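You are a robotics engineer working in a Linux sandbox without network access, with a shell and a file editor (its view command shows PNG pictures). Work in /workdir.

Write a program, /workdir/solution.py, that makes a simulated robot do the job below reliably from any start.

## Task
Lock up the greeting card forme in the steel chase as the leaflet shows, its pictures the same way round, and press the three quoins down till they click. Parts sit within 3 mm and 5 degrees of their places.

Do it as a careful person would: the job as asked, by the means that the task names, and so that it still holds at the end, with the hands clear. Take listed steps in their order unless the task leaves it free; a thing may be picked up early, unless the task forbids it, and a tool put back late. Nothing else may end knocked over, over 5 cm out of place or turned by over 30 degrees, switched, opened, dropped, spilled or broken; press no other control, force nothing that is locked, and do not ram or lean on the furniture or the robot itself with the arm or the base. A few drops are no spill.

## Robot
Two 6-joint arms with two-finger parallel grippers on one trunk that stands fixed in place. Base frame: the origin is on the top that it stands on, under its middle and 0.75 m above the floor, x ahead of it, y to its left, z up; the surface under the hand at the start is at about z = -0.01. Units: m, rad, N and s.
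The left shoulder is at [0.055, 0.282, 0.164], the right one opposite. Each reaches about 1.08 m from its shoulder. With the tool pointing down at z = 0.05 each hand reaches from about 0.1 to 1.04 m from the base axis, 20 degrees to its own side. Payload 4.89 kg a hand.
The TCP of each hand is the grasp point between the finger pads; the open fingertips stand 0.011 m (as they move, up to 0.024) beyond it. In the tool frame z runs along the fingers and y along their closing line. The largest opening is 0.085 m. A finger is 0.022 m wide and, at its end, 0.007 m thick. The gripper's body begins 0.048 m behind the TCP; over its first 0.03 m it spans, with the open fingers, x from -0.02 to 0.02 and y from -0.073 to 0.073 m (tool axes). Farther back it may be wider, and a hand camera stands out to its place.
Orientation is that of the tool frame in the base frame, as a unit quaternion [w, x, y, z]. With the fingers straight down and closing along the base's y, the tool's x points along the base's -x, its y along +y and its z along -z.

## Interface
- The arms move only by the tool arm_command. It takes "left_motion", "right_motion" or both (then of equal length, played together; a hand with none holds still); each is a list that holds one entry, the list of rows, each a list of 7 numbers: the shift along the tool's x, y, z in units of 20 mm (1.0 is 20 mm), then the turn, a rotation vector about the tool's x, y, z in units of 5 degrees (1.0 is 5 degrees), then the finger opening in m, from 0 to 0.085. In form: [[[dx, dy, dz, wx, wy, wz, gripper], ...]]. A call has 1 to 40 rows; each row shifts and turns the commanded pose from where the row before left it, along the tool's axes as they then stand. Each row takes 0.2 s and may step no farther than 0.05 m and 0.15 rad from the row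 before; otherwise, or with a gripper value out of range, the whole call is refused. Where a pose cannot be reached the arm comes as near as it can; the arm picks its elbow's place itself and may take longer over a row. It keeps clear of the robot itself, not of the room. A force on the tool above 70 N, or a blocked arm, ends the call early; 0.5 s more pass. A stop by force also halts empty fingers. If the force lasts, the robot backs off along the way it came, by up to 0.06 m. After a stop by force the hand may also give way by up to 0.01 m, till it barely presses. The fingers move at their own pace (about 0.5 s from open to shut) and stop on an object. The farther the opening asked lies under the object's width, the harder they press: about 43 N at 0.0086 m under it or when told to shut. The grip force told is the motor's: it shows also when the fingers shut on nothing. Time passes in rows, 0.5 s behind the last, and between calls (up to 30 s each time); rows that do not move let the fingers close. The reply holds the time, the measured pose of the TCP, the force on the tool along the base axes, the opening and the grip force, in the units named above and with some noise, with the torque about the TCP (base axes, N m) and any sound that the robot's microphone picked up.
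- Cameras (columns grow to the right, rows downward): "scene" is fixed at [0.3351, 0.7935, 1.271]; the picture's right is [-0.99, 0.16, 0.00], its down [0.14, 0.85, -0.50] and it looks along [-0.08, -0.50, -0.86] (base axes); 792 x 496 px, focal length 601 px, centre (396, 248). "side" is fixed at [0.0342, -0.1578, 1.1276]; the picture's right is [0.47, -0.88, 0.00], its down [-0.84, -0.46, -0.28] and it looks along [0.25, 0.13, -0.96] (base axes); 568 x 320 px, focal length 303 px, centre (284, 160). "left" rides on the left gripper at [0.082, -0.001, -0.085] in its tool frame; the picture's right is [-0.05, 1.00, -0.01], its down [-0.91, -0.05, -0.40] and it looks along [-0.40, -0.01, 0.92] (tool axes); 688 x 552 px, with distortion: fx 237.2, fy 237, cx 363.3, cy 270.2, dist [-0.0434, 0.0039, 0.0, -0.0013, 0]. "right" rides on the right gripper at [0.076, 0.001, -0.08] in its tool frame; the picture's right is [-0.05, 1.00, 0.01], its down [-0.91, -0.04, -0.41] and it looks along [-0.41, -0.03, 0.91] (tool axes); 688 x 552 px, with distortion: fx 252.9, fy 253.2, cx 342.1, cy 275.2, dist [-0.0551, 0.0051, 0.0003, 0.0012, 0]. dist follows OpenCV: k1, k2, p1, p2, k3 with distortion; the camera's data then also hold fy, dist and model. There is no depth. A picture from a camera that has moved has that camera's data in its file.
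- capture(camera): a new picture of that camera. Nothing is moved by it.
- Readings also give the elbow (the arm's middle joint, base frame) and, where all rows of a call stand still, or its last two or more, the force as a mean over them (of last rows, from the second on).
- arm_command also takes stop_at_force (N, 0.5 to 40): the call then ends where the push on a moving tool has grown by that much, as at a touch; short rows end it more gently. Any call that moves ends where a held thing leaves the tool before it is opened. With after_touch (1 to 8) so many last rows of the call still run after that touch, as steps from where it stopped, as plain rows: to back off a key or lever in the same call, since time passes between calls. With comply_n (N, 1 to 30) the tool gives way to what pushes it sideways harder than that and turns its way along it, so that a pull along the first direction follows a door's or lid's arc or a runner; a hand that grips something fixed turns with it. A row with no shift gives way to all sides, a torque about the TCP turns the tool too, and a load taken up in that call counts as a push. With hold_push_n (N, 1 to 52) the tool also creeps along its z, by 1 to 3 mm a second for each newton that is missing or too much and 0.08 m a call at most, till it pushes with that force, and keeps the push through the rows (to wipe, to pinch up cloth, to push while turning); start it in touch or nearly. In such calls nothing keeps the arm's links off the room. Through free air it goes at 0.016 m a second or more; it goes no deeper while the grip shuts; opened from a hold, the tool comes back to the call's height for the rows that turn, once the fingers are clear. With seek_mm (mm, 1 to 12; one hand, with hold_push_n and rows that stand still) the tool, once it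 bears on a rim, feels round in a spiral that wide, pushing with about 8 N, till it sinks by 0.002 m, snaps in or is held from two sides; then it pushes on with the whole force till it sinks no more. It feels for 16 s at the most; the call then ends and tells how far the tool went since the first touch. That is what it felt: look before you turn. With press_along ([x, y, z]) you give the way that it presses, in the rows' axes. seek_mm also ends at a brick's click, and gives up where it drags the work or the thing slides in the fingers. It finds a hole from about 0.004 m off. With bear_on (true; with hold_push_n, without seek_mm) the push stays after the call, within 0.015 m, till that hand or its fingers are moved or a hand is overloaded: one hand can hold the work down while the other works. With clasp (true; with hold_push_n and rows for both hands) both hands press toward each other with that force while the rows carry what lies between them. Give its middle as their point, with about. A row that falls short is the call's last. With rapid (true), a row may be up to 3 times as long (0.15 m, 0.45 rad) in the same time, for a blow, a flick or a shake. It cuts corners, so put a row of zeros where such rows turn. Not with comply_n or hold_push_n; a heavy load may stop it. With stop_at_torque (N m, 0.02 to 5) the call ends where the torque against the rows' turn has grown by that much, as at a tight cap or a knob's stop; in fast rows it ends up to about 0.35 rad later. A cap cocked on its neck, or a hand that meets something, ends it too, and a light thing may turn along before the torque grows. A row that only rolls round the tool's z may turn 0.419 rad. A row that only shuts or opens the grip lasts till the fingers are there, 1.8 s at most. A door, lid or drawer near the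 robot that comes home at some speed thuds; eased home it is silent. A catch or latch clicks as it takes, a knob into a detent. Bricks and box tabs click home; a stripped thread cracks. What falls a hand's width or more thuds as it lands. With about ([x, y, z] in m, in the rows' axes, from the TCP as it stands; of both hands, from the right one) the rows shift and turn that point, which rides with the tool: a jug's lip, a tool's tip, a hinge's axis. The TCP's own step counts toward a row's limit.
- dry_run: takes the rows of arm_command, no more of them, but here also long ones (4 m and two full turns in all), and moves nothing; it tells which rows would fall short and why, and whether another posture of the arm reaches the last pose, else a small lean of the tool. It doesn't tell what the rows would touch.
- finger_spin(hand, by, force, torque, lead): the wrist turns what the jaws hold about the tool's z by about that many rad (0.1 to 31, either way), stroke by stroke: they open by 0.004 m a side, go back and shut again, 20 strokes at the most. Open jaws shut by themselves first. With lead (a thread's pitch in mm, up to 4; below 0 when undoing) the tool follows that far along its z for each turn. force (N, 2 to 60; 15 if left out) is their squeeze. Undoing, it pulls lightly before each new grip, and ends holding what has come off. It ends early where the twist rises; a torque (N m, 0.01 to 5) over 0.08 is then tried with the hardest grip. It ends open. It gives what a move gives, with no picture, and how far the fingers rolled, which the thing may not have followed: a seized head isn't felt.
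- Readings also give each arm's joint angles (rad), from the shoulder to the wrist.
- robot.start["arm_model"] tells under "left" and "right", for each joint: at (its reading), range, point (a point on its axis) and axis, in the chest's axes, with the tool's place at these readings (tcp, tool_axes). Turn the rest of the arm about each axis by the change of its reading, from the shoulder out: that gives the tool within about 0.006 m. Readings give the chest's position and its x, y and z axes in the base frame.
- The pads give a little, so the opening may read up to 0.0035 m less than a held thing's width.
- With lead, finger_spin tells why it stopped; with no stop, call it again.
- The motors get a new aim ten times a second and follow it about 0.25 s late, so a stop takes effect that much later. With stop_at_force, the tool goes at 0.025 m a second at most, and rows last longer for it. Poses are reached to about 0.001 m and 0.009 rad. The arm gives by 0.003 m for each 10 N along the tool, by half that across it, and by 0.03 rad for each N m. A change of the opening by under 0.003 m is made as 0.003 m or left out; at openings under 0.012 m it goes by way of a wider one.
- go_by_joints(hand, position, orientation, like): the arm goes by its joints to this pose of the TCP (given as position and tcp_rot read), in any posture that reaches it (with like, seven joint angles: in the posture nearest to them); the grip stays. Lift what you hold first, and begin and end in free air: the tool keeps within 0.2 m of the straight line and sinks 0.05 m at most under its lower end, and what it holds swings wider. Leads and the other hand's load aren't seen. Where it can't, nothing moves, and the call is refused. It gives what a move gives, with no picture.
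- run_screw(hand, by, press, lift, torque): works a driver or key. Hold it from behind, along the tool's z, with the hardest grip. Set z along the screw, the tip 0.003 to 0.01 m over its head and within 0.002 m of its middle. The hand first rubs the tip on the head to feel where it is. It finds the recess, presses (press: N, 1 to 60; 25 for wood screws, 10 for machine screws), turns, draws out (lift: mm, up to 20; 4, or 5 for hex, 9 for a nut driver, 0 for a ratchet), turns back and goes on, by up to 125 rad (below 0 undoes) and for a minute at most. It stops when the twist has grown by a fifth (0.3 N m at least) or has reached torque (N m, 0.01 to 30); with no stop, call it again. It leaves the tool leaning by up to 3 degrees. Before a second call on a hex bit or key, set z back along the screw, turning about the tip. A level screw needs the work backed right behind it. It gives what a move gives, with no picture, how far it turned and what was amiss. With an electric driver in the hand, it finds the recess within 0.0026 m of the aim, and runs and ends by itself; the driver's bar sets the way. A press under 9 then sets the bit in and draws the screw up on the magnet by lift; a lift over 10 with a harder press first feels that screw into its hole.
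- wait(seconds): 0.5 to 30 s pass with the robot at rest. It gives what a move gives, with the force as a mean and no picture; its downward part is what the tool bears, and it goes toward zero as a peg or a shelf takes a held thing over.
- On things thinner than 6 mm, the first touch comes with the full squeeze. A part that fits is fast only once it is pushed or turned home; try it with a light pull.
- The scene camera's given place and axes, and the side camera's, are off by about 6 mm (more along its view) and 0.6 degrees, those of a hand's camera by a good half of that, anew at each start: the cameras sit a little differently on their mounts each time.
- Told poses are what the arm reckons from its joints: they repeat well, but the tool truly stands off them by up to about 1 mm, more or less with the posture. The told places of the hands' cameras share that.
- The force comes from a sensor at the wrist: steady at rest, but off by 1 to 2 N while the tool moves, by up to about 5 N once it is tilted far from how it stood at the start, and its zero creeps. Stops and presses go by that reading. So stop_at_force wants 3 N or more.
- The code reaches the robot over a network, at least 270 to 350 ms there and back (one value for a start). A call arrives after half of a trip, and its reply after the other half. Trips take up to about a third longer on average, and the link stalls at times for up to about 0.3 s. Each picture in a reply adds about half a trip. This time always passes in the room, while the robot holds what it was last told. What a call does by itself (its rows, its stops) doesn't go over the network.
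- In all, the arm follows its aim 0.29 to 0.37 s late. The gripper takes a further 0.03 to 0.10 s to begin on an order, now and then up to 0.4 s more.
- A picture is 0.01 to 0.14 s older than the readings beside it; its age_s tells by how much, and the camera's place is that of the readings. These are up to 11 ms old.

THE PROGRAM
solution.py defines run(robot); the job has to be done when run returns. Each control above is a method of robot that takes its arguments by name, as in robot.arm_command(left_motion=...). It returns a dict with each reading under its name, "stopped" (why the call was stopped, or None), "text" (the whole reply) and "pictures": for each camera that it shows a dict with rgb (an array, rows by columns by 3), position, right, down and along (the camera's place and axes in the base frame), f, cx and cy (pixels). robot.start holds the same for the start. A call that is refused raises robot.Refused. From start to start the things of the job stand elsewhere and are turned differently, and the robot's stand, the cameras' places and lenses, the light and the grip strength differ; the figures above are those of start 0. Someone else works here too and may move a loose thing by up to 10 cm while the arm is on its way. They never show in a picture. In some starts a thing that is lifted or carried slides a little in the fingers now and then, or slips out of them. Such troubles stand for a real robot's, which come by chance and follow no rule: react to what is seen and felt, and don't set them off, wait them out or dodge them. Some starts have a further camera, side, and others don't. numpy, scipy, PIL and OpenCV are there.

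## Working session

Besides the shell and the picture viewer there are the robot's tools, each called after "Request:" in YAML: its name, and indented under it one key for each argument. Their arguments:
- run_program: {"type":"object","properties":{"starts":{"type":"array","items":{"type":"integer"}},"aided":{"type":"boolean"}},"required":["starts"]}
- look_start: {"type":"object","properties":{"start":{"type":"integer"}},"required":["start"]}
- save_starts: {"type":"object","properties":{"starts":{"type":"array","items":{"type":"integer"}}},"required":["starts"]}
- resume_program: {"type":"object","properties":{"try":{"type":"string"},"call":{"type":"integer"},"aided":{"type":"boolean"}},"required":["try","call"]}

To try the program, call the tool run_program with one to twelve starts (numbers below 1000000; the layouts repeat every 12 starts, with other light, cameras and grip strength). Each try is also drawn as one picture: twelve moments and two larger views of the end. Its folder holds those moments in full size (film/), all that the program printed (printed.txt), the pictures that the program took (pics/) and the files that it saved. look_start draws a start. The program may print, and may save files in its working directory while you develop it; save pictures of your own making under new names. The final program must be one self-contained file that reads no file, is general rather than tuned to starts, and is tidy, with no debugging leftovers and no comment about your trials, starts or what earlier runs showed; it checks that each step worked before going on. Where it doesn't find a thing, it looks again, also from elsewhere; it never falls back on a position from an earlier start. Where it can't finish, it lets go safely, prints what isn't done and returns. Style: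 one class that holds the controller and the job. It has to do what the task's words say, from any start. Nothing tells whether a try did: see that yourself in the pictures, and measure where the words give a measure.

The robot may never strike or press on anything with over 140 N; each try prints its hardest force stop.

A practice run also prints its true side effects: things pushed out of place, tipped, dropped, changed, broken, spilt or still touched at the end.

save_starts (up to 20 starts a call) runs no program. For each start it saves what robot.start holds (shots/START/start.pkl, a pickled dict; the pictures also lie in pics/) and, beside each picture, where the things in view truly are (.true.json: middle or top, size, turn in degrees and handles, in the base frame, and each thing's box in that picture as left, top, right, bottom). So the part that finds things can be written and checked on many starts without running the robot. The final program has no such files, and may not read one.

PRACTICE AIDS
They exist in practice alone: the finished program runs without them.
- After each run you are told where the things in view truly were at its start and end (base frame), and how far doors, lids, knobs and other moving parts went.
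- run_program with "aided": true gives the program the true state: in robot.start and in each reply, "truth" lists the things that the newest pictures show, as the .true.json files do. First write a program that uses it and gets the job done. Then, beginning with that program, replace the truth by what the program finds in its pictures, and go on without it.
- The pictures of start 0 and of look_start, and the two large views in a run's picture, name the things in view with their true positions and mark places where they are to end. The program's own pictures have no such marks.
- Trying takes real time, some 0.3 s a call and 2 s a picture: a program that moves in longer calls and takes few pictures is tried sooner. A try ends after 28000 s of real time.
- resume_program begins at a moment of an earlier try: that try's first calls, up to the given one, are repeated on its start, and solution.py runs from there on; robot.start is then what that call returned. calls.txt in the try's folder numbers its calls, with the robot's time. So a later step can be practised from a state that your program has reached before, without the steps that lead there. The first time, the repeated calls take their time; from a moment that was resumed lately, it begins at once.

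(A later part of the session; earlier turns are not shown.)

```bash
cd /workdir && ls && wc -l dev/*.py && cat lg.sh && cat dev/quoin.py && ./lg.sh 012_start11 'REPLY|follow|target|down|free|pressed' 260 | tail -80
```

```text
a1.py
an1.py
an2.py
avg.py
build.py
cartons.pkl
ch1.py
ch2.py
ch3.py
ch4.py
chases.pkl
col.py
det.pkl
dev
ds.py
faces.pkl
geo.py
leaflets.pkl
lf.py
lg.sh
mkart.py
mkresume.py
mont.py
off.py
pics
runs
rv.py
shots
show.py
solution.py
start0
t1.py
t2.py
t3.py
t4.py
t5.py
t6.py
tab.py
v1.py
v2.py
v3.py
    27 dev/base.py
    72 dev/collect.py
   411 dev/collect_full.py
    42 dev/debug.py
    12 dev/finger.py
    12 dev/known.py
    61 dev/p0_head.py
   170 dev/p1_kin.py
   113 dev/p2_view.py
    86 dev/p3_chase.py
    68 dev/p4_art.py
    40 dev/p4_kinds.py
   240 dev/p5_parts.py
    69 dev/p6_plan.py
   335 dev/p7_job.py
   170 dev/p8_work.py
    18 dev/quoin.py
     9 dev/resume.py
    32 dev/slips.py
    13 dev/traces.py
  2000 total
#!/bin/bash
# lg.sh run pattern
grep -hE "$2" runs/$1/log.txt | sed 's/score //; s/sight //; s/, / /g; s/the commanded pose.*got//; s/the force on the tool changed by as much as was asked/touch/' | cut -c1-${3:-130}
def work(s):
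    s.survey()
    def tell(tag):
        s.snap(); log(tag, [(t['name'][:4], loc(s, np.array(t['centre'])), t['tilt'], mm(t['size'])) for t in s.robot.truth if 'quoin' in t['name'] and norm(t['centre'] - s.chase.centre) < 0.13])
    for index in (13, 14, 15):
        for _ in range(3):
            if s.held or s.fetch(s.place_of(index)): break
        place = s.place_of(index); inward = place.axes[:, int(index == 15)]
        landing = s.plan_landing(s.hand, s.held.part, s.held.grip, place); p, R = tool_at(landing, s.held.grip)
        s.travel(stance_of(s.hand, p + LIFT - 0.004 * inward, R), MM); log('target', loc(s, p))
        s.feel(-UP, 0.024, 0.036, 4); s.feel(inward, 0, 0.01, 8); s.feel(-UP, 0, 0.02, 10); tell('down')
        s.set_fingers(s.held.grip.width + 0.004); s.held = None; s.shift(LIFT)
        s.placed.append(Record(**vars(landing), kind=place.kind)); s.look_at(place.centre, 0.16); tell('free')
    for part in s.placed[-3:]:
        s.press(part); tell('pressed')
    s.press(s.placed[-1])
    s.look_at(s.chase.centre, 0.2)
Compositor.work = work
target [-57.6 61.4 30.0]
 481 l follow {'stop_at_force': 4} stopped in row 18 (left hand): touch;  [-62.3 61.6 44.0] F [ 0.  -0.4  0.6] 
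 482 l follow {'stop_at_force': 8} None [-53.6 62.2 44.7] F [-4.6 -0.4  1.5] 
 483 l follow {'stop_at_force': 10} stopped in row 7 (left hand): touch;  [-53.4 62.0 44.8] F [-3.7 -0.4  0.5] 
down [('red ' [-53.6 62.9 24.2] 1 [48.0 26.0 18.0])]
free [('red ' [-61.8 61.8 12.2] 90 [48.0 26.0 18.0])]
 493 l follow {'stop_at_force': 6} None [-70.0 278.2 24.8] F [ 0.  -0.5  0.2] 
target [-57.6 -23.0 30.0]
 498 l follow {'stop_at_force': 4} stopped in row 17 (left hand): touch;  [-61.9 -23.1 44.4] F [ 0.6 -0.1  0.7] 
 499 l follow {'stop_at_force': 8} None [-53.2 -23.0 44.9] F [-5.6 -1.3  0.9] 
 500 l follow {'stop_at_force': 10} stopped in row 7 (left hand): touch;  [-52.9 -23.1 44.9] F [-3.8 -0.9  1. ] 
down [('red ' [-53.4 -22.7 24.2] 1 [48.0 26.0 18.0]) ('red ' [-61.8 61.8 12.2] 90 [48.0 26.0 18.0])]
free [('red ' [-62.4 -22.7 12.2] 90 [48.0 26.0 18.0]) ('red ' [-61.8 61.8 12.2] 90 [48.0 26.0 18.0])]
 511 l follow {'stop_at_force': 6} None [185.9 420.8 26.0] F [-0.4 -0.7  0.3] 
target [13.4 -88.3 31.4]
 516 l follow {'stop_at_force': 4} stopped in row 17 (left hand): touch;  [13.8 -91.8 45.9] F [ 0.1 -0.2  0.4] 
 517 l follow {'stop_at_force': 8} None [13.8 -84.2 47.5] F [ 0.3 -6.4  1.5] 
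 518 l follow {'stop_at_force': 10} stopped in row 9 (left hand): touch;  [14.0 -83.9 47.3] F [ 0.6 -0.6  0.5] 
down [('red ' [-62.4 -22.7 12.2] 90 [48.0 26.0 18.0]) ('red ' [-61.8 61.8 12.2] 90 [48.0 26.0 18.0]) ('blue' [14.2 -82.8 25.2] 1 [26.0 38.0 18.0])]
free [('red ' [-62.4 -22.7 12.2] 90 [48.0 26.0 18.0]) ('red ' [-61.8 61.8 12.2] 90 [48.0 26.0 18.0]) ('blue' [12.9 -85.7 14.2] 58 [26.0 38.0 18.0])]
 527 l follow {'stop_at_force': 4} stopped in row 9 (left hand): touch;  [-57.1 61.8 50.4] F [0.2 0.2 0.7] 
 528 REPLY None {} []
 528 l follow {'hold_push_n': 52} None [-57.0 61.8 50.1] F [-8.1 13.3 52.7] 
pressed [('red ' [-62.4 -22.7 12.2] 90 [48.0 26.0 18.0]) ('red ' [-61.8 61.8 12.2] 90 [48.0 26.0 18.0]) ('blue' [12.9 -85.7 14.2] 58 [26.0 38.0 18.0])]
 532 l follow {'stop_at_force': 4} stopped in row 9 (left hand): touch;  [-57.6 -22.9 50.7] F [0.  0.1 0.6] 
 533 REPLY None {} []
 533 l follow {'hold_push_n': 52} None [-57.5 -23.1 50.4] F [-7.  14.1 51. ] 
pressed [('red ' [-62.4 -22.7 12.2] 90 [48.0 26.0 18.0]) ('red ' [-61.8 61.8 12.2] 90 [48.0 26.0 18.0]) ('blue' [12.9 -85.7 14.2] 58 [26.0 38.0 18.0])]
 537 l follow {'stop_at_force': 4} stopped in row 7 (left hand): touch;  [13.4 -89.0 53.8] F [ 0.2 -0.7  0.7] 
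 538 REPLY None {} []
 538 l follow {'hold_push_n': 52} None [13.3 -97.6 52.5] F [ -2.2 -15.5  51.7] 
pressed [('red ' [-62.4 -22.7 12.2] 90 [48.0 26.0 18.0]) ('red ' [-61.8 61.8 12.2] 90 [48.0 26.0 18.0]) ('blue' [13.0 -84.7 14.2] 59 [26.0 38.0 18.0])]
 542 l follow {'stop_at_force': 4} stopped in row 6 (left hand): touch;  [13.2 -88.9 54.0] F [-0.4 -0.5  0.6] 
 543 REPLY None {} []
 543 l follow {'hold_push_n': 52} None [13.2 -97.9 52.5] F [ -4.8 -17.   51. ] 
```

```bash
cd /workdir && cat dev/p0*.py dev/p7*.py
```

```text
"""Locks up the greeting card forme in the steel chase and presses the quoins home.

Lengths are in metres and angles in radians unless a name says otherwise.
"""
import itertools
from types import SimpleNamespace as Record

import cv2
import numpy as np
from scipy import ndimage
from scipy.optimize import approx_fprime, least_squares
from scipy.spatial.transform import Rotation

MM = 0.001
HANDS = ("left", "right")
OTHER = {"left": "right", "right": "left"}
SIDE = {"left": 1.0, "right": -1.0}
OPEN = 0.085
UP = np.array([0.0, 0.0, 1.0])


# ---------------------------------------------------------------- geometry

def turn(axis, angle):
    """Rotation matrices about base axis 0, 1 or 2, for one angle or many."""
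    angle = np.asarray(angle, float)
    i, j = (axis + 1) % 3, (axis + 2) % 3
    out = np.zeros(angle.shape + (3, 3))
    out[..., axis, axis] = 1
    out[..., i, i] = out[..., j, j] = np.cos(angle)
    out[..., j, i] = np.sin(angle)
    out[..., i, j] = -np.sin(angle)
    return out


def from_rotvec(vector):
    return Rotation.from_rotvec(vector).as_matrix()


def to_rotvec(matrix):
    return Rotation.from_matrix(matrix).as_rotvec()


def wrap(angle, period=2 * np.pi):
    return (angle + period / 2) % period - period / 2


def norm(vectors):
    return np.linalg.norm(vectors, axis=-1)


def tool_axes(heading, lean=0.0):
    """Tool pointing down, its camera facing along heading; lean swings the tips that way."""
    return turn(2, heading) @ turn(1, -np.asarray(lean)) @ np.diag([-1.0, 1.0, -1.0])


def tip_length(opening):
    """How far the fingertips stand beyond the TCP at this opening."""
    return np.sqrt(0.0575 ** 2 - (opening / 2 - 0.0057) ** 2) - 0.033


# ---------------------------------------------------------------- the job

CAMERA = np.array([0.08, 0.0, -0.083])
LIFT = 0.045 * UP
PARKS = [np.array([swing, 0.5, 0.68, 0, 0, 0]) for swing in (2.0, 2.8, 1.2, 0.4)]


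class Compositor:
    """Drives the robot and locks up the forme. One hand works while the other is parked."""

    def __init__(self, robot):
        self.robot = robot
        self.readings = dict(robot.start)
        self.aims = {hand: self.pose(hand) for hand in HANDS}
        self.openings = dict.fromkeys(HANDS, OPEN)
        self.hand = HANDS[0]
        self.rng = np.random.default_rng(0)
        self.chases = {}
        self.fixtures = [make_box([0.86, 0, 0], np.eye(3), [1.0, 0.9, 0.58])]
        self.loose, self.placed = [], []
        self.held = None

    # ------------------------------------------------------------ what is known

    @property
    def chase(self):
        """The chase as the working hand measures it."""
        return self.chases[self.hand]

    @property
    def level(self):
        """Height of the table."""
        return self.chase.centre[2] - BED_THICKNESS if self.hand in self.chases else 0.0

    def pose(self, hand=None):
        w, x, y, z = self.readings[(hand or self.hand) + "_tcp_rot"]
        return (np.array(self.readings[(hand or self.hand) + "_position"], float),
                Rotation.from_quat([x, y, z, w]).as_matrix())

    def stance(self, hand):
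        return stance_of(hand, *self.pose(hand))

    def reading(self, name):
        return np.array(self.readings[f"{self.hand}_{name}"], float)

    def neighbours(self, part):
        """The parts and pieces of the chase near a part."""
        return [box for box in self.loose + self.placed + chase_boxes(self.chase) + self.fixtures
                if box is not part and box_distance(box, part.centre) < 0.2]

    def slack(self, hand, stances, opening=OPEN, park=None, low=False):
        """Room to spare in each stance. With low, the fingertips and their load are left out."""
        arm = arm_balls(hand, stances, opening)
        other = arm_balls(OTHER[hand], (self.stance(OTHER[hand]) if park is None else park)[None], OPEN)
        balls = all_balls(arm)
        robot = np.minimum(own_gap(arm), gap(balls, all_balls(other))) - 0.025
        balls = balls[:, 10:-4] if low else balls[:, 10:]
        if self.held and not low:
            load = carried(self.held.balls, arm.position, arm.axes)
            robot = np.minimum.reduce([robot, gap(load, arm.root), gap(load, all_balls(other)), gap(load, MAST)])
            balls = np.concatenate([balls, load], 1)
        height = (balls[..., 2] - balls[..., 3]).min(1) - self.level - (0.026 if low else 0.036)
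        return np.where(arm.allowed, np.minimum.reduce([robot, height, least_distance(self.fixtures, balls) - 0.01]), -1)

    # ------------------------------------------------------------ moving

    def follow(self, poses, rest=0, **options):
        """Moves the working hand through these poses; returns why it was stopped, or None."""
        position, axes = self.aims[self.hand]
        opening = float(self.openings[self.hand])
        rows = []
        for next_position, next_axes in poses:
            shift, spin = next_position - position, to_rotvec(axes.T @ next_axes)
            count = max(1, int(np.ceil(max(norm(shift) / 0.049, norm(spin) / 0.147))))
            for row in range(count):
                local = shift @ axes @ from_rotvec(spin * row / count)
                rows.append([*(local / count / 0.02).tolist(), *(np.degrees(spin) / count / 5).tolist(), opening])
            position, axes = next_position, next_axes
        rows += [[0.0] * 6 + [opening]] * rest
        self.aims[self.hand] = position, axes
        for first in range(0, len(rows), 40):
            reply = self.robot.arm_command(**{self.hand + "_motion": [rows[first:first + 40]]}, **options)
            self.readings = dict(reply)
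            if reply["stopped"]:
                reached, turned = self.pose()
                self.aims[self.hand] = reached, axes if norm(to_rotvec(axes.T @ turned)) < 0.02 else turned
                return reply["stopped"]
        return None

    def settle(self, position, axes, tolerance=MM):
        """Takes out what is left between the measured pose and this one, in free air."""
        for _ in range(3):
            reached, turned = self.pose()
            if norm(reached - position) < tolerance and norm(to_rotvec(axes.T @ turned)) < 0.012:
                break
            self.aims[self.hand] = reached, turned
            if self.follow([(position, axes)], rest=1):
                return False
        return norm(self.pose()[0] - position) < 0.004

    def travel(self, goal, tolerance=0.003):
        """Takes the working hand to a stance along a free route; tells whether it got there."""
        hand = self.hand
        opening = self.held.grip.width if self.held else max(self.openings[hand], self.reading("opening"))
        for _ in range(3):
            start = self.stance(hand)
            margin = min(0.0, self.slack(hand, np.array([start, goal]), opening).min() - 0.002)
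            route = find_route(start, goal, lambda stances: self.slack(hand, stances, opening) > margin, self.rng)
            if route is None:
                continue
            poses = []
            for a, b in zip(route, route[1:]):
                positions, axes = pose_of(hand, np.linspace(a, b, 21))
                rows = max(norm(np.diff(positions, axis=0)).max() / (0.03 if self.held else 0.047),
                           norm(to_rotvec(np.swapaxes(axes[1:], 1, 2) @ axes[:-1])).max() / 0.14)
                poses += zip(*pose_of(hand, np.linspace(a, b, int(20 * rows) + 2)[1:]))
                poses.append(poses[-1])
            self.aims[hand] = self.pose()
            if self.follow(poses[:-1]):
                return False
            if norm(self.pose()[0] - poses[-1][0]) < 0.02 and self.settle(*poses[-1], tolerance):
                return True
        return False

    def shift(self, vector):
        position, axes = self.aims[self.hand]
        return self.follow([(position + vector, axes)])

    def feel(self, direction, free, farthest, force=5):
        """Goes along a direction till the hand touches, slowly once the free way is behind it."""
        position, axes = self.aims[self.hand]
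        free = max(0.0, free)
        ways = np.r_[np.linspace(0, free, int(free / 0.004) + 2)[1:],
                     np.linspace(free, farthest, int(np.ceil((farthest - free) / MM)) + 1)[1:]]
        return self.follow([(position + way * direction, axes) for way in ways], stop_at_force=force)

    def set_fingers(self, opening):
        self.openings[self.hand] = min(OPEN, opening)
        self.follow([], rest=2)

    def take_over(self, hand, park=PARKS[0]):
        """Parks the other hand and makes this one the working hand."""
        before = self.chases.get(self.hand)
        self.hand = OTHER[hand]
        if norm(self.stance(self.hand) - park) > 0.05:
            self.travel(park, 0.02)
        self.hand = hand
        for part in self.placed:
            between_hands = turn(2, self.chase.yaw - before.yaw)
            part.centre = self.chase.centre + between_hands @ (part.centre - before.centre)
            part.axes = between_hands @ part.axes

    # ------------------------------------------------------------ looking

    def snap(self):
        """A view from the working hand's camera."""
        hand = self.hand
        view = make_view(self.robot.capture(camera=hand)["pictures"][hand])
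        own, other = (arm_balls(side, self.stance(side)[None], OPEN) for side in (hand, OTHER[hand]))
        mask_robot(view, *self.pose(), self.reading("opening"), np.vstack([MAST, own.root[0], all_balls(other)[0]]))
        if hand in self.chases:
            mount_camera(view, self.chase.mount)
        image, seen = plan_picture(view, plan_grid(np.array([0.25, 0, self.level]), (0.24, 0.56), 0.008))
        view.white = np.median(image[seen] if seen.sum() > 100 else view.image[view.clear > 0], 0) + np.float32(0.002)
        return view

    def look_at(self, point, distance, heading=None, lean=0.0):
        """A view of a point from about this distance, heading and lean, or None if there is no way."""
        options = np.array(list(itertools.product(np.radians(np.arange(-180, 180, 15)),
                                                  (0, -0.25, 0.25, -0.5, 0.5, -0.7, 0.7), (0, 0.04, 0.09))))
        axes = tool_axes((heading or 0.0) + options[:, 0], lean + options[:, 1])
        stances = stance_of(self.hand, point - axes[..., 2] * (distance + options[:, 2:]) - axes @ CAMERA, axes)
        cost = abs(options) @ [0 if heading is None else 1, 2, 6]
        cost += 0.3 * norm((stances - self.stance(self.hand)) * STANCE_WEIGHT)
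        free = np.flatnonzero(self.slack(self.hand, stances) > 0.004)
        self.openings[self.hand] = OPEN
        for index in free[np.argsort(cost[free])][:3]:
            if self.travel(stances[index], 0.02):
                return self.snap()
        return None

    def note(self, view):
        """Brings the list of loose parts up to date with a view."""
        fixed = self.fixtures + self.placed + chase_boxes(self.chase)
        confirmed = []
        for part in self.loose:
            sight = view.position - part.centre
            if norm(sight[:2]) > 1.4 * sight[2]:
                continue
            seen = fit_near(view, part, fixed + [other for other in self.loose if other is not part])
            if seen.sight > 0.6 and seen.score > 0.6:
                confirmed.append(seen)
                if norm(sight) / seen.sight ** 2 < max(0.3, part.range):
                    vars(part).update(vars(seen), range=norm(sight), view=view)
            if seen.sight > 0.8:
                part.trust = min(0.6, part.trust + seen.score - 0.6)
        sure = [part for part in confirmed if part.score > 0.8]
        for part in spot_parts(view, KINDS, self.chase.scale, self.level, fixed, sure):
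            rivals = [other for other in self.loose
                      if min(box_distance(other, part.centre), box_distance(part, other.centre)) < 0.003]
            if part.score > 0.7 and part.sight > 0.75 and all(part.score > other.score + 0.03 for other in rivals):
                self.forget(*rivals)
                self.loose.append(Record(**vars(part), trust=part.score - 0.6, view=view,
                                         range=norm(view.position - part.centre)))
        self.forget(*[part for part in self.loose if part.trust < 0])

    def forget(self, *parts):
        self.loose = [part for part in self.loose if not any(part is other for other in parts)]

    def calibrate(self):
        """Measures the chase and the working hand's camera against each other; returns the views."""
        side = SIDE[self.hand]
        for x, y in ((0.28, 0.12), (0.28, -0.1), (0.4, 0.2), (0.2, 0.25)):
            overview = self.look_at(np.array([x, y * side, 0]), 0.42, 0.0)
            rough = overview and spot_chase([overview])
            if not rough or rough.score < 0.12:
                continue
            views = [self.look_at(rough.centre + turn(2, rough.yaw) @ [x, y * side, 0], distance,
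                                  rough.yaw + heading * side, lean)
                     for x, y, distance, heading, lean in (
                         (0.0, -0.04, 0.22, 1.2, 0), (-0.04, 0.08, 0.19, 0, 0), (-0.04, -0.08, 0.19, 0, 0),
                         (0.0, 0.08, 0.2, -1.57, 0.35), (0.06, 0.06, 0.2, -1.57, -0.2), (0.04, 0.0, 0.19, -3.0, 0))]
            views = [overview] + [view for view in views if view]
            chase = fit_chase(views, rough, 0.02)
            self.openings[self.hand] = 0.016
            above = stance_of(self.hand, chase.centre + 0.065 * UP, tool_axes(chase.yaw - 1.57 * side))
            if len(views) < 4 or chase.score < 0.8 or not self.travel(above):
                continue
            drop = self.pose()[0][2] - tip_length(0.016) - chase.centre[2]
            touched = self.feel(-UP, drop - 0.004, drop + 0.004, 4)
            chase.centre[2] = self.pose()[0][2] - tip_length(0.016)
            self.shift(LIFT)
            if touched:
                self.chases[self.hand] = fit_chase(views, chase, 1e-6)
                return views
        raise RuntimeError("the chase was not found")

    def survey(self):
        """Finds the chase, the leaflet and the loose parts with both hands' cameras."""
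        for self.hand in HANDS:
            self.shift(UP * max(0.0, 0.36 - self.pose()[0][2]))
        views, room = [], []
        for hand in HANDS:
            side = SIDE[hand]
            self.take_over(hand)
            fresh = self.calibrate()
            leaflet = find_leaflet(fresh[:1], self.chase)
            if leaflet and not room:
                axes = turn(2, self.chase.yaw)
                self.fixtures = room = [leaflet, make_box(self.chase.centre + 0.98 * axes[:, 0], axes, [1, 4, 4])]
            fresh += [self.look_at(np.array([x, y * side, 0]), distance, heading * side) for x, y, distance, heading in
                      ((0.16, -0.18, 0.33, -2.5), (0.52, 0.38, 0.4, 0.4), (0.28, 0.42, 0.36, 1.3))]
            for view in filter(None, fresh):
                self.note(view)
                views.append(view)
        if not room:
            raise RuntimeError("the leaflet was not found")
        self.fixtures = room + find_cartons(views, self.level, room[:1] + self.loose)

    def search(self, kind, near):
        """Looks round a point, and then all over the table, till a part of this kind shows."""
        points = [(near, 0.22), (near, 0.33)] + [(np.array([x, y, 0.0]), 0.3) for x, y in sorted(
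            itertools.product((0.0, 0.17, 0.34, 0.5), (-0.52, -0.3, -0.1, 0.1, 0.3, 0.52)),
            key=lambda spot: norm(spot - near[:2]))]
        for hand in (self.hand, OTHER[self.hand]):
            for point, distance in points:
                if any(part.kind is kind for part in self.loose):
                    return
                self.take_over(hand)
                view = self.look_at(point, distance, self.rng.uniform(-np.pi, np.pi))
                if view:
                    self.note(view)

    # ------------------------------------------------------------ planning

    def place_of(self, index):
        """The box where a part of the forme belongs."""
        kind, from_left, from_top = FORME[index]
        axes = turn(2, self.chase.yaw)
        local = np.r_[BED / 2 - np.array([from_top, from_left]) * MM, kind.size[2] / 2]
        return make_box(self.chase.centre + axes @ local * self.chase.scale, axes,
                        kind.size * self.chase.scale, kind=kind)

    def reachable(self, hand, positions, axes, opening, park=None):
        """Which tool poses the hand can sink into from above."""
        return ((self.slack(hand, stance_of(hand, positions, axes), opening, park, low=True) > 0)
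                & (self.slack(hand, stance_of(hand, positions + LIFT, axes), opening, park, low=True) > 0))

    def plan_landing(self, hand, part, grip, place, park=None):
        """Where to set a gripped part down so that the fingers have room and it can be pushed home."""
        steps = [0.0] if part.kind.name in QUOINS else np.arange(5, 40, 2) * MM
        backs = np.array([(x, y, 0) for x in steps for y in steps])
        boxes = self.placed + chase_boxes(self.chase) + [other for other in self.loose if other is not part]
        boxes = [box for box in boxes if box_distance(box, place.centre) < 0.15]
        rim = on_box(place, edge_shares(place.size) - 0.4 * UP)
        if len(backs) > 1:
            rim = np.vstack([rim, place.centre + 2 * MM * UP - (place.axes * (place.size / 2 + 0.012)).T[:2]])
            backs = backs[least_distance(boxes, rim - (backs @ place.axes.T)[:, None]) > 1.5 * MM]
        for way in range(part.kind.ways * (len(backs) > 0)):
            turned = make_box(place.centre, turn(2, 2 * np.pi * way / part.kind.ways) @ place.axes, place.size)
            position, axes = tool_at(turned, grip)
            if not self.reachable(hand, position[None], axes[None], grip.width + 0.005, park)[0]:
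                continue
            fingers = carried(finger_points(grip.width + 0.004), position - backs @ place.axes.T, axes)
            room = least_distance(boxes, fingers[:, :len(fingers[0]) * 7 // 9])
            best = np.argmin(backs.sum(1) + 12 * np.maximum(0, 3 * MM - room))
            if room[best] > MM:
                turned.centre = place.centre - place.axes @ backs[best]
                return turned
        return None

    def plan_pick(self, part, place):
        """The best hand, grip and opening for a loose part, with a stance for the other hand."""
        grips = grips_for(part)
        positions, axes = map(np.array, zip(*(tool_at(part, grip) for grip in grips)))
        widths = np.array([grip.width for grip in grips])
        cost, openings = np.full(len(grips), np.inf), widths.copy()
        for width, spare in itertools.product(set(widths), (0.007, 0.012, 0.02)):
            index = np.flatnonzero(widths == width)
            fingers = carried(finger_points(min(OPEN, width + spare)), positions[index], axes[index])
            index = index[least_distance(self.neighbours(part), fingers) > 1.5 * MM]
            cost[index] = [grips[i].cost + 0.01 / spare for i in index]
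            openings[index] = min(OPEN, width + spare)
        for park in PARKS:
            plans = []
            for hand, opening in itertools.product(HANDS, set(openings[cost < np.inf])):
                index = np.flatnonzero((openings == opening) & (cost < np.inf))
                plans += [Record(cost=cost[i] + 0.5 * (hand != self.hand), hand=hand, park=park, grip=grips[i],
                                 opening=opening, position=positions[i], axes=axes[i])
                          for i in index[self.reachable(hand, positions[index], axes[index], opening, park)]]
            for plan in sorted(plans, key=lambda plan: plan.cost):
                if self.plan_landing(plan.hand, part, plan.grip, place, park):
                    return plan
        return None
```

```bash
cd /workdir && cat dev/p8*.py dev/p4_kinds.py dev/p6*.py
```

```text
    # ------------------------------------------------------------ handling

    def hold(self, part, grip):
        """Notes that the working hand holds a part by this grip."""
        radius = part.size.min() / 2
        spans = [np.linspace(radius - half, half - radius, int(half / radius + 0.9)) for half in part.size / 2]
        centres = (np.array(list(itertools.product(*spans))) - grip.position) @ grip.axes
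        self.held = Record(part=part, grip=grip, balls=np.c_[centres, np.full(len(centres), radius)])

    def look_closely(self, part, plan):
        """Measures a loose part from just above it; tells whether it is still there."""
        above = stance_of(self.hand, plan.position + 0.065 * UP, plan.axes)
        self.openings[self.hand] = OPEN
        for attempt in range(3):
            if attempt == 0 and self.slack(self.hand, above[None])[0] > 0 and self.travel(above):
                view = self.snap()
            else:
                view = self.look_at(part.centre, 0.17, self.rng.uniform(-np.pi, np.pi) if attempt else None)
            if view:
                self.note(view)
                if not any(part is other for other in self.loose):
                    return False
                if part.view is view:
                    return True
        self.forget(part)
        return False

    def pick(self, part, plan):
        """Grips a loose part and lifts it; tells whether it is held."""
        self.openings[self.hand] = plan.opening
        if not self.travel(stance_of(self.hand, plan.position + LIFT, plan.axes), MM):
            return False
        if not self.feel(-UP, LIFT[2] - MM, LIFT[2], 6):
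            self.set_fingers(plan.grip.width - 0.009)
            if -4.5 * MM < self.reading("opening") - plan.grip.width < 1.5 * MM:
                self.forget(part)
                self.hold(part, plan.grip)
            else:
                self.set_fingers(plan.opening)
        self.follow([(plan.position + LIFT * share, plan.axes) for share in np.linspace(0, 1, 8)[1:] ** 1.5])
        return self.holding()

    def holding(self):
        if self.held and self.reading("opening") < self.held.grip.width - 6 * MM:
            self.held = None
        return self.held is not None

    def fetch(self, place):
        """Picks up a part for this place; tells whether it is held."""
        self.search(place.kind, self.pose()[0] * [1, 1, 0])
        parts = sorted((part for part in self.loose if part.kind is place.kind), key=lambda part: -part.trust)
        if not parts:
            raise RuntimeError(f"no {place.kind.name} was found")
        for part in parts:
            plan = self.plan_pick(part, place)
            if plan:
                self.take_over(plan.hand, plan.park)
                fresh = self.look_closely(part, plan) and self.plan_pick(part, place)
                return bool(fresh) and fresh.hand == plan.hand and fresh.park is plan.park and self.pick(part, fresh)
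        raise RuntimeError(f"the {place.kind.name} cannot be gripped")

    def check_grip(self):
        """Measures how the held part sits between the fingers."""
        position, axes = self.pose()
        guess = part_at(self.held.part, self.held.grip, position, axes)
        pivot = position + axes[:, 2] * (tip_length(self.held.grip.width) - 0.005)
        freedom = np.array([np.r_[0.02 * axes[:, 0], 0, 0, 0], np.r_[0.002 * axes[:, 2], 0, 0, 0],
                            0.1 * np.r_[np.cross(axes[:, 1], guess.centre - pivot), axes[:, 1]]])
        seen = fit_part(self.snap(), guess, freedom=freedom, passes=2)
        if seen.score > 0.5:
            self.hold(self.held.part, Record(position=(position - seen.centre) @ seen.axes, axes=seen.axes.T @ axes,
                                             width=self.held.grip.width))
        return seen, guess

    def set_down(self, place):
        """Sets the held part down at or beside its place; returns where it lies, or None."""
        for checked in (False, True):
            landing = self.plan_landing(self.hand, self.held.part, self.held.grip, place)
            position, axes = tool_at(landing, self.held.grip)
            self.travel(stance_of(self.hand, position + LIFT, axes), MM)
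            if not self.holding():
                return None
            if not checked:
                self.check_grip()
        self.feel(-UP, LIFT[2] - 0.003, LIFT[2] + 0.004)
        part = part_at(self.held.part, self.held.grip, *self.pose())
        self.set_fingers(self.held.grip.width + 0.004)
        self.held = None
        self.shift(LIFT)
        return landing, part

    def push(self, part, place, axis):
        """Pushes a part toward the top (axis 0) or left wall (axis 1) with one fingertip till it bears."""
        ahead, across = place.axes[:, axis], place.axes[:, 1 - axis]
        skew = abs(wrap(yaw_of(part) - yaw_of(place), np.pi / 2))
        way = max(0.0, (place.centre - part.centre) @ ahead)
        lead = 2.5 * MM + 0.012 * skew
        boxes = self.neighbours(part)
        options = []
        for side, aside, height in itertools.product((-1, 1), np.arange(-8, 9, 2) * MM, (7 * MM, 10 * MM, 12 * MM)):
            axes = from_rotvec(0.28 * np.cross(ahead, UP)) @ tool_axes(np.arctan2(ahead[1], ahead[0]) + side * np.pi / 2)
            tip = part.centre - ahead * (place.size[axis] / 2 + lead) + across * aside + UP * (height - part.size[2] / 2)
            position = tip - axes @ [0, -np.sign(axes[:, 1] @ ahead) * OPEN / 2, tip_length(OPEN)]
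            room = least_distance(boxes, carried(finger_points(OPEN), np.linspace(position, position + way * ahead, 4), axes))
            options.append((abs(aside) + height + 10 * max(0, 2 * MM - room.min()), position, axes))
        for hand in (self.hand, OTHER[self.hand]):
            last = self.stance(hand)[5]
            for _, position, axes in sorted(options, key=lambda o: o[0] + 0.3 * MM * abs(stance_of(hand, *o[1:])[5] - last))[:6]:
                if not self.reachable(hand, position[None], axes[None], OPEN, None if hand == self.hand else PARKS[0])[0]:
                    continue
                if hand != self.hand:
                    self.take_over(hand)
                self.openings[hand] = OPEN
                if not self.travel(stance_of(hand, position + 0.03 * UP, axes), MM):
                    return False
                bears = not self.feel(-UP, 0.029, 0.03, 4) and self.feel(ahead, lead + way - 0.002, lead + way + 0.007, 8)
                moved = (self.pose()[0] - position) @ ahead - lead
                part.centre = part.centre + ahead * max(0.0, moved)
                back = self.aims[hand][0] - 2.5 * MM * ahead * (moved > -MM)
                self.follow([(back, axes), (back, axes), (back + LIFT, axes)])
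                return bool(bears)
        return False

    def measure(self, part):
        """Looks down on a part in the chase and fits it anew."""
        view = self.look_at(part.centre, 0.16)
        return fit_near(view, part, self.neighbours(part))

    def seat(self, part, place):
        """Pushes a part that lies in the chase home; tells whether it is seen at its place."""
        for attempt in range(4):
            vars(part).update(vars(self.measure(part)))
            short = (place.centre - part.centre) @ place.axes
            skew = wrap(yaw_of(part) - yaw_of(place), 2 * np.pi / part.kind.ways)
            if attempt and short[:2].max() < 1.2 * MM and abs(skew) < 0.04:
                return True
            for axis in np.argsort(-short[:2]):
                self.push(part, place, axis)
        return False

    def press(self, part):
        self.openings[self.hand] = 0.0
        axes = tool_axes(self.chase.yaw - 1.57 * SIDE[self.hand] * (part.kind is RED_QUOIN))
        self.travel(stance_of(self.hand, on_box(part, UP / 2) + UP * (tip_length(0) + 0.025), axes), MM)
        self.feel(-UP, 0.015, 0.03, 4)
        self.follow([], rest=20, hold_push_n=52)
        self.shift(LIFT)

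    def work(self):
        self.survey()
        for index, (kind, _, _) in enumerate(FORME):
            for attempt in range(5):
                if not self.fetch(self.place_of(index)):
                    continue
                result = self.set_down(self.place_of(index))
                if not result:
                    continue
                part = Record(**vars(result[0]), kind=kind)
                if kind.name not in QUOINS:
                    self.seat(part, self.place_of(index))
                self.placed.append(part)
                break
            else:
                raise RuntimeError(f"the {kind.name} was not placed")
        for part in self.placed[-3:]:
            self.press(part)


def run(robot):
    Compositor(robot).work()

def make_kind(name, size, hue, saturation, value, ways, picture=None, band=None):
    """A kind of part. Its size (mm) runs along the chase's axes; ways counts its like turns.

    The colour ranges are relative to the table. They hold within the band, in mm below the top.
    """
    size = np.array(size, float)
    spots, face = plan_grid(np.zeros(3), size[:2] / 2 - 1.5, 1.0), None
    if picture == "strip":
        face = np.clip(np.where(size > 30, size / 2 - 3, 4)[:2] + 0.5 - abs(spots[..., :2]), 0, 1).prod(-1)
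    elif picture:
        ink = np.float32([[".-+#".index(mark) for mark in row] for row in picture.split()]) / 3
        spots = plan_grid(np.zeros(3), np.minimum(size[:2] / 2 - 1.5, np.array(ink.shape) / [1, 2] + [0, 2]), 1.0)
        face = sample(ink, (np.array(ink.shape[::-1]) - 1) / 2 - spots[..., 1::-1] / [1, 2])
    return Record(name=name, size=size * MM, colour=np.float32([hue, saturation, value]), ways=ways,
                  face=face, spots=spots / size + UP / 2, band=0.5 - np.array(band or (0, size[2])) / size[2])


STICK = make_kind("long stick", (15.7, 167.4, 17), (22, 54), (0.25, 0.7), (0.3, 2), 2)
SIDE_STICK = make_kind("side stick", (119.6, 15.7, 17), (-12, 17), (0.2, 0.58), (0.15, 1), 2)
SPACER = make_kind("green spacer", (47.6, 15.7, 19), (125, 170), (0.3, 1), (0.1, 2), 2)
QUAD = make_kind("black quad", (23.7, 23.7, 19), (0, 360), (0, 0.25), (0, 0.4), 4)
RED_QUOIN = make_kind("red quoin", (27.5, 50, 19.2), (-14, 15), (0.42, 1), (0.4, 2.5), 2, "strip", (1.2, 19.2))
BLUE_QUOIN = make_kind("blue quoin", (40, 27.5, 19.2), (205, 235), (0.38, 1), (0.2, 2.5), 2, "strip", (1.2, 19.2))
LANTERN_DIE = make_kind("lantern die", (47.6, 35.7, 23.3), (-6, 34), (0.2, 0.8), (0.2, 3), 1, LANTERN, (0, 4))
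BIG_DIE = make_kind("big die", (47.6, 63.7, 23.3), (24, 62), (0.18, 0.8), (0.2, 3), 1, FORTUNE, (0, 4))
LONG_DIE = make_kind("long die", (23.7, 95.6, 23.3), (24, 62), (0.18, 0.8), (0.2, 3), 1, GREETING, (0, 4))
COIN_DIE = make_kind("coin die", (23.7, 23.7, 23.3), (0, 360), (0, 0.2), (0.1, 3), 4, COIN, (0, 0.5))
QUOINS = (RED_QUOIN.name, BLUE_QUOIN.name)

# The leaflet's order: each part with its middle in mm from the bed's left and top walls.
FORME = [(STICK, 84, 8),
         (LANTERN_DIE, 18, 40), (SPACER, 44, 40), (BIG_DIE, 84, 40), (SPACER, 124, 40), (LANTERN_DIE, 150, 40),
         (STICK, 84, 72),
         (QUAD, 12, 92), (LONG_DIE, 72, 92), (COIN_DIE, 132, 92), (QUAD, 156, 92),
         (STICK, 84, 112), (SIDE_STICK, 176, 60),
         (RED_QUOIN, 42, 134), (RED_QUOIN, 130, 134), (BLUE_QUOIN, 198, 60)]
KINDS = list({kind.name: kind for kind, _, _ in FORME}.values())


# ---------------------------------------------------------------- grips
# A grip is the tool's position and axes in the frame of the part that it holds.

def chase_boxes(chase):
    """The chase's four bars, its two bolted lugs and the pins that guide the quoins."""
    length, width = BED / 2
    rim = RIM_WIDTH / 2
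    blocks = [((side * (length + rim), 0), (RIM_WIDTH, BED[1] + 2 * RIM_WIDTH), RIM_HEIGHT) for side in (-1, 1)]
    blocks += [((0, side * (width + rim)), (BED[0], RIM_WIDTH), RIM_HEIGHT) for side in (-1, 1)]
    blocks += [((0, side * (width + 26 * MM)), (30 * MM, 26 * MM), 5 * MM) for side in (-1, 1)]
    blocks += [((6.5 * MM - length, y * MM), (13 * MM, 3 * MM), 6 * MM) for y in (93, 35, 5, -53)]
    blocks += [((x * MM, 6.5 * MM - width), (3 * MM, 13 * MM), 6 * MM) for x in (38, -10)]
    axes = turn(2, chase.yaw)
    return [make_box(chase.centre + axes @ [*middle, (top - BED_THICKNESS) / 2] * chase.scale, axes,
                     np.array([*size, top + BED_THICKNESS]) * chase.scale) for middle, size, top in blocks]


def least_distance(boxes, points):
    """Least distance of each set of points or balls from the boxes."""
    radii = points[..., 3:].sum(-1)
    least = np.ones(points.shape[:-2])
    for box in boxes:
        least = np.minimum(least, (box_distance(box, points[..., :3]) - radii).min(-1))
    return least


def corners_of(box):
    return on_box(box, np.array(list(itertools.product((-0.5, 0.5), repeat=3))))


def tool_at(part, grip):
    return part.centre + part.axes @ grip.position, part.axes @ grip.axes


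def part_at(part, grip, position, axes):
    """The held part when the tool has this pose."""
    part_axes = axes @ grip.axes.T
    return make_box(position - part_axes @ grip.position, part_axes, part.size, kind=part.kind)


def grips_for(part):
    """The ways to hold an upright part, the surest first."""
    grips, size = [], part.size
    quoin = part.kind.name in QUOINS
    for quarter, lean, offset, tips in itertools.product(
            range(4), (0, -0.25, 0.25, -0.5, -0.75), np.arange(-66, 67, 6) * MM, (6.5 * MM, 8.5 * MM, 10.5 * MM)):
        length, width = size[quarter % 2], size[1 - quarter % 2]
        if width > 0.072 or abs(offset) > max(0, length / 2 - 0.009) or size[2] - tips < 5 * MM:
            continue
        if quoin and (width < length or offset or tips < 8 * MM):
            continue
        axes = tool_axes(quarter * np.pi / 2, lean)
        end = turn(2, quarter * np.pi / 2) @ [offset, 0, tips - size[2] / 2 + 0.006 * abs(np.sin(lean))]
        grips.append(Record(position=end - axes[:, 2] * tip_length(width), axes=axes, width=width,
                            cost=4 * abs(lean) + 50 * abs(offset) + 150 * tips + 0.2 * (width > length)))
    return sorted(grips, key=lambda grip: grip.cost)


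def edge_shares(size):
    """Shares of points all round a box at half its height, a few millimetres apart."""
    corners = np.c_[CORNERS, np.zeros(4)]
    return np.vstack([np.linspace(a, b, int(norm((b - a) * size) / 0.004) + 2)
                      for a, b in zip(corners, np.roll(corners, -1, 0))])


def yaw_of(box):
    return np.arctan2(box.axes[1, 0], box.axes[0, 0])
```

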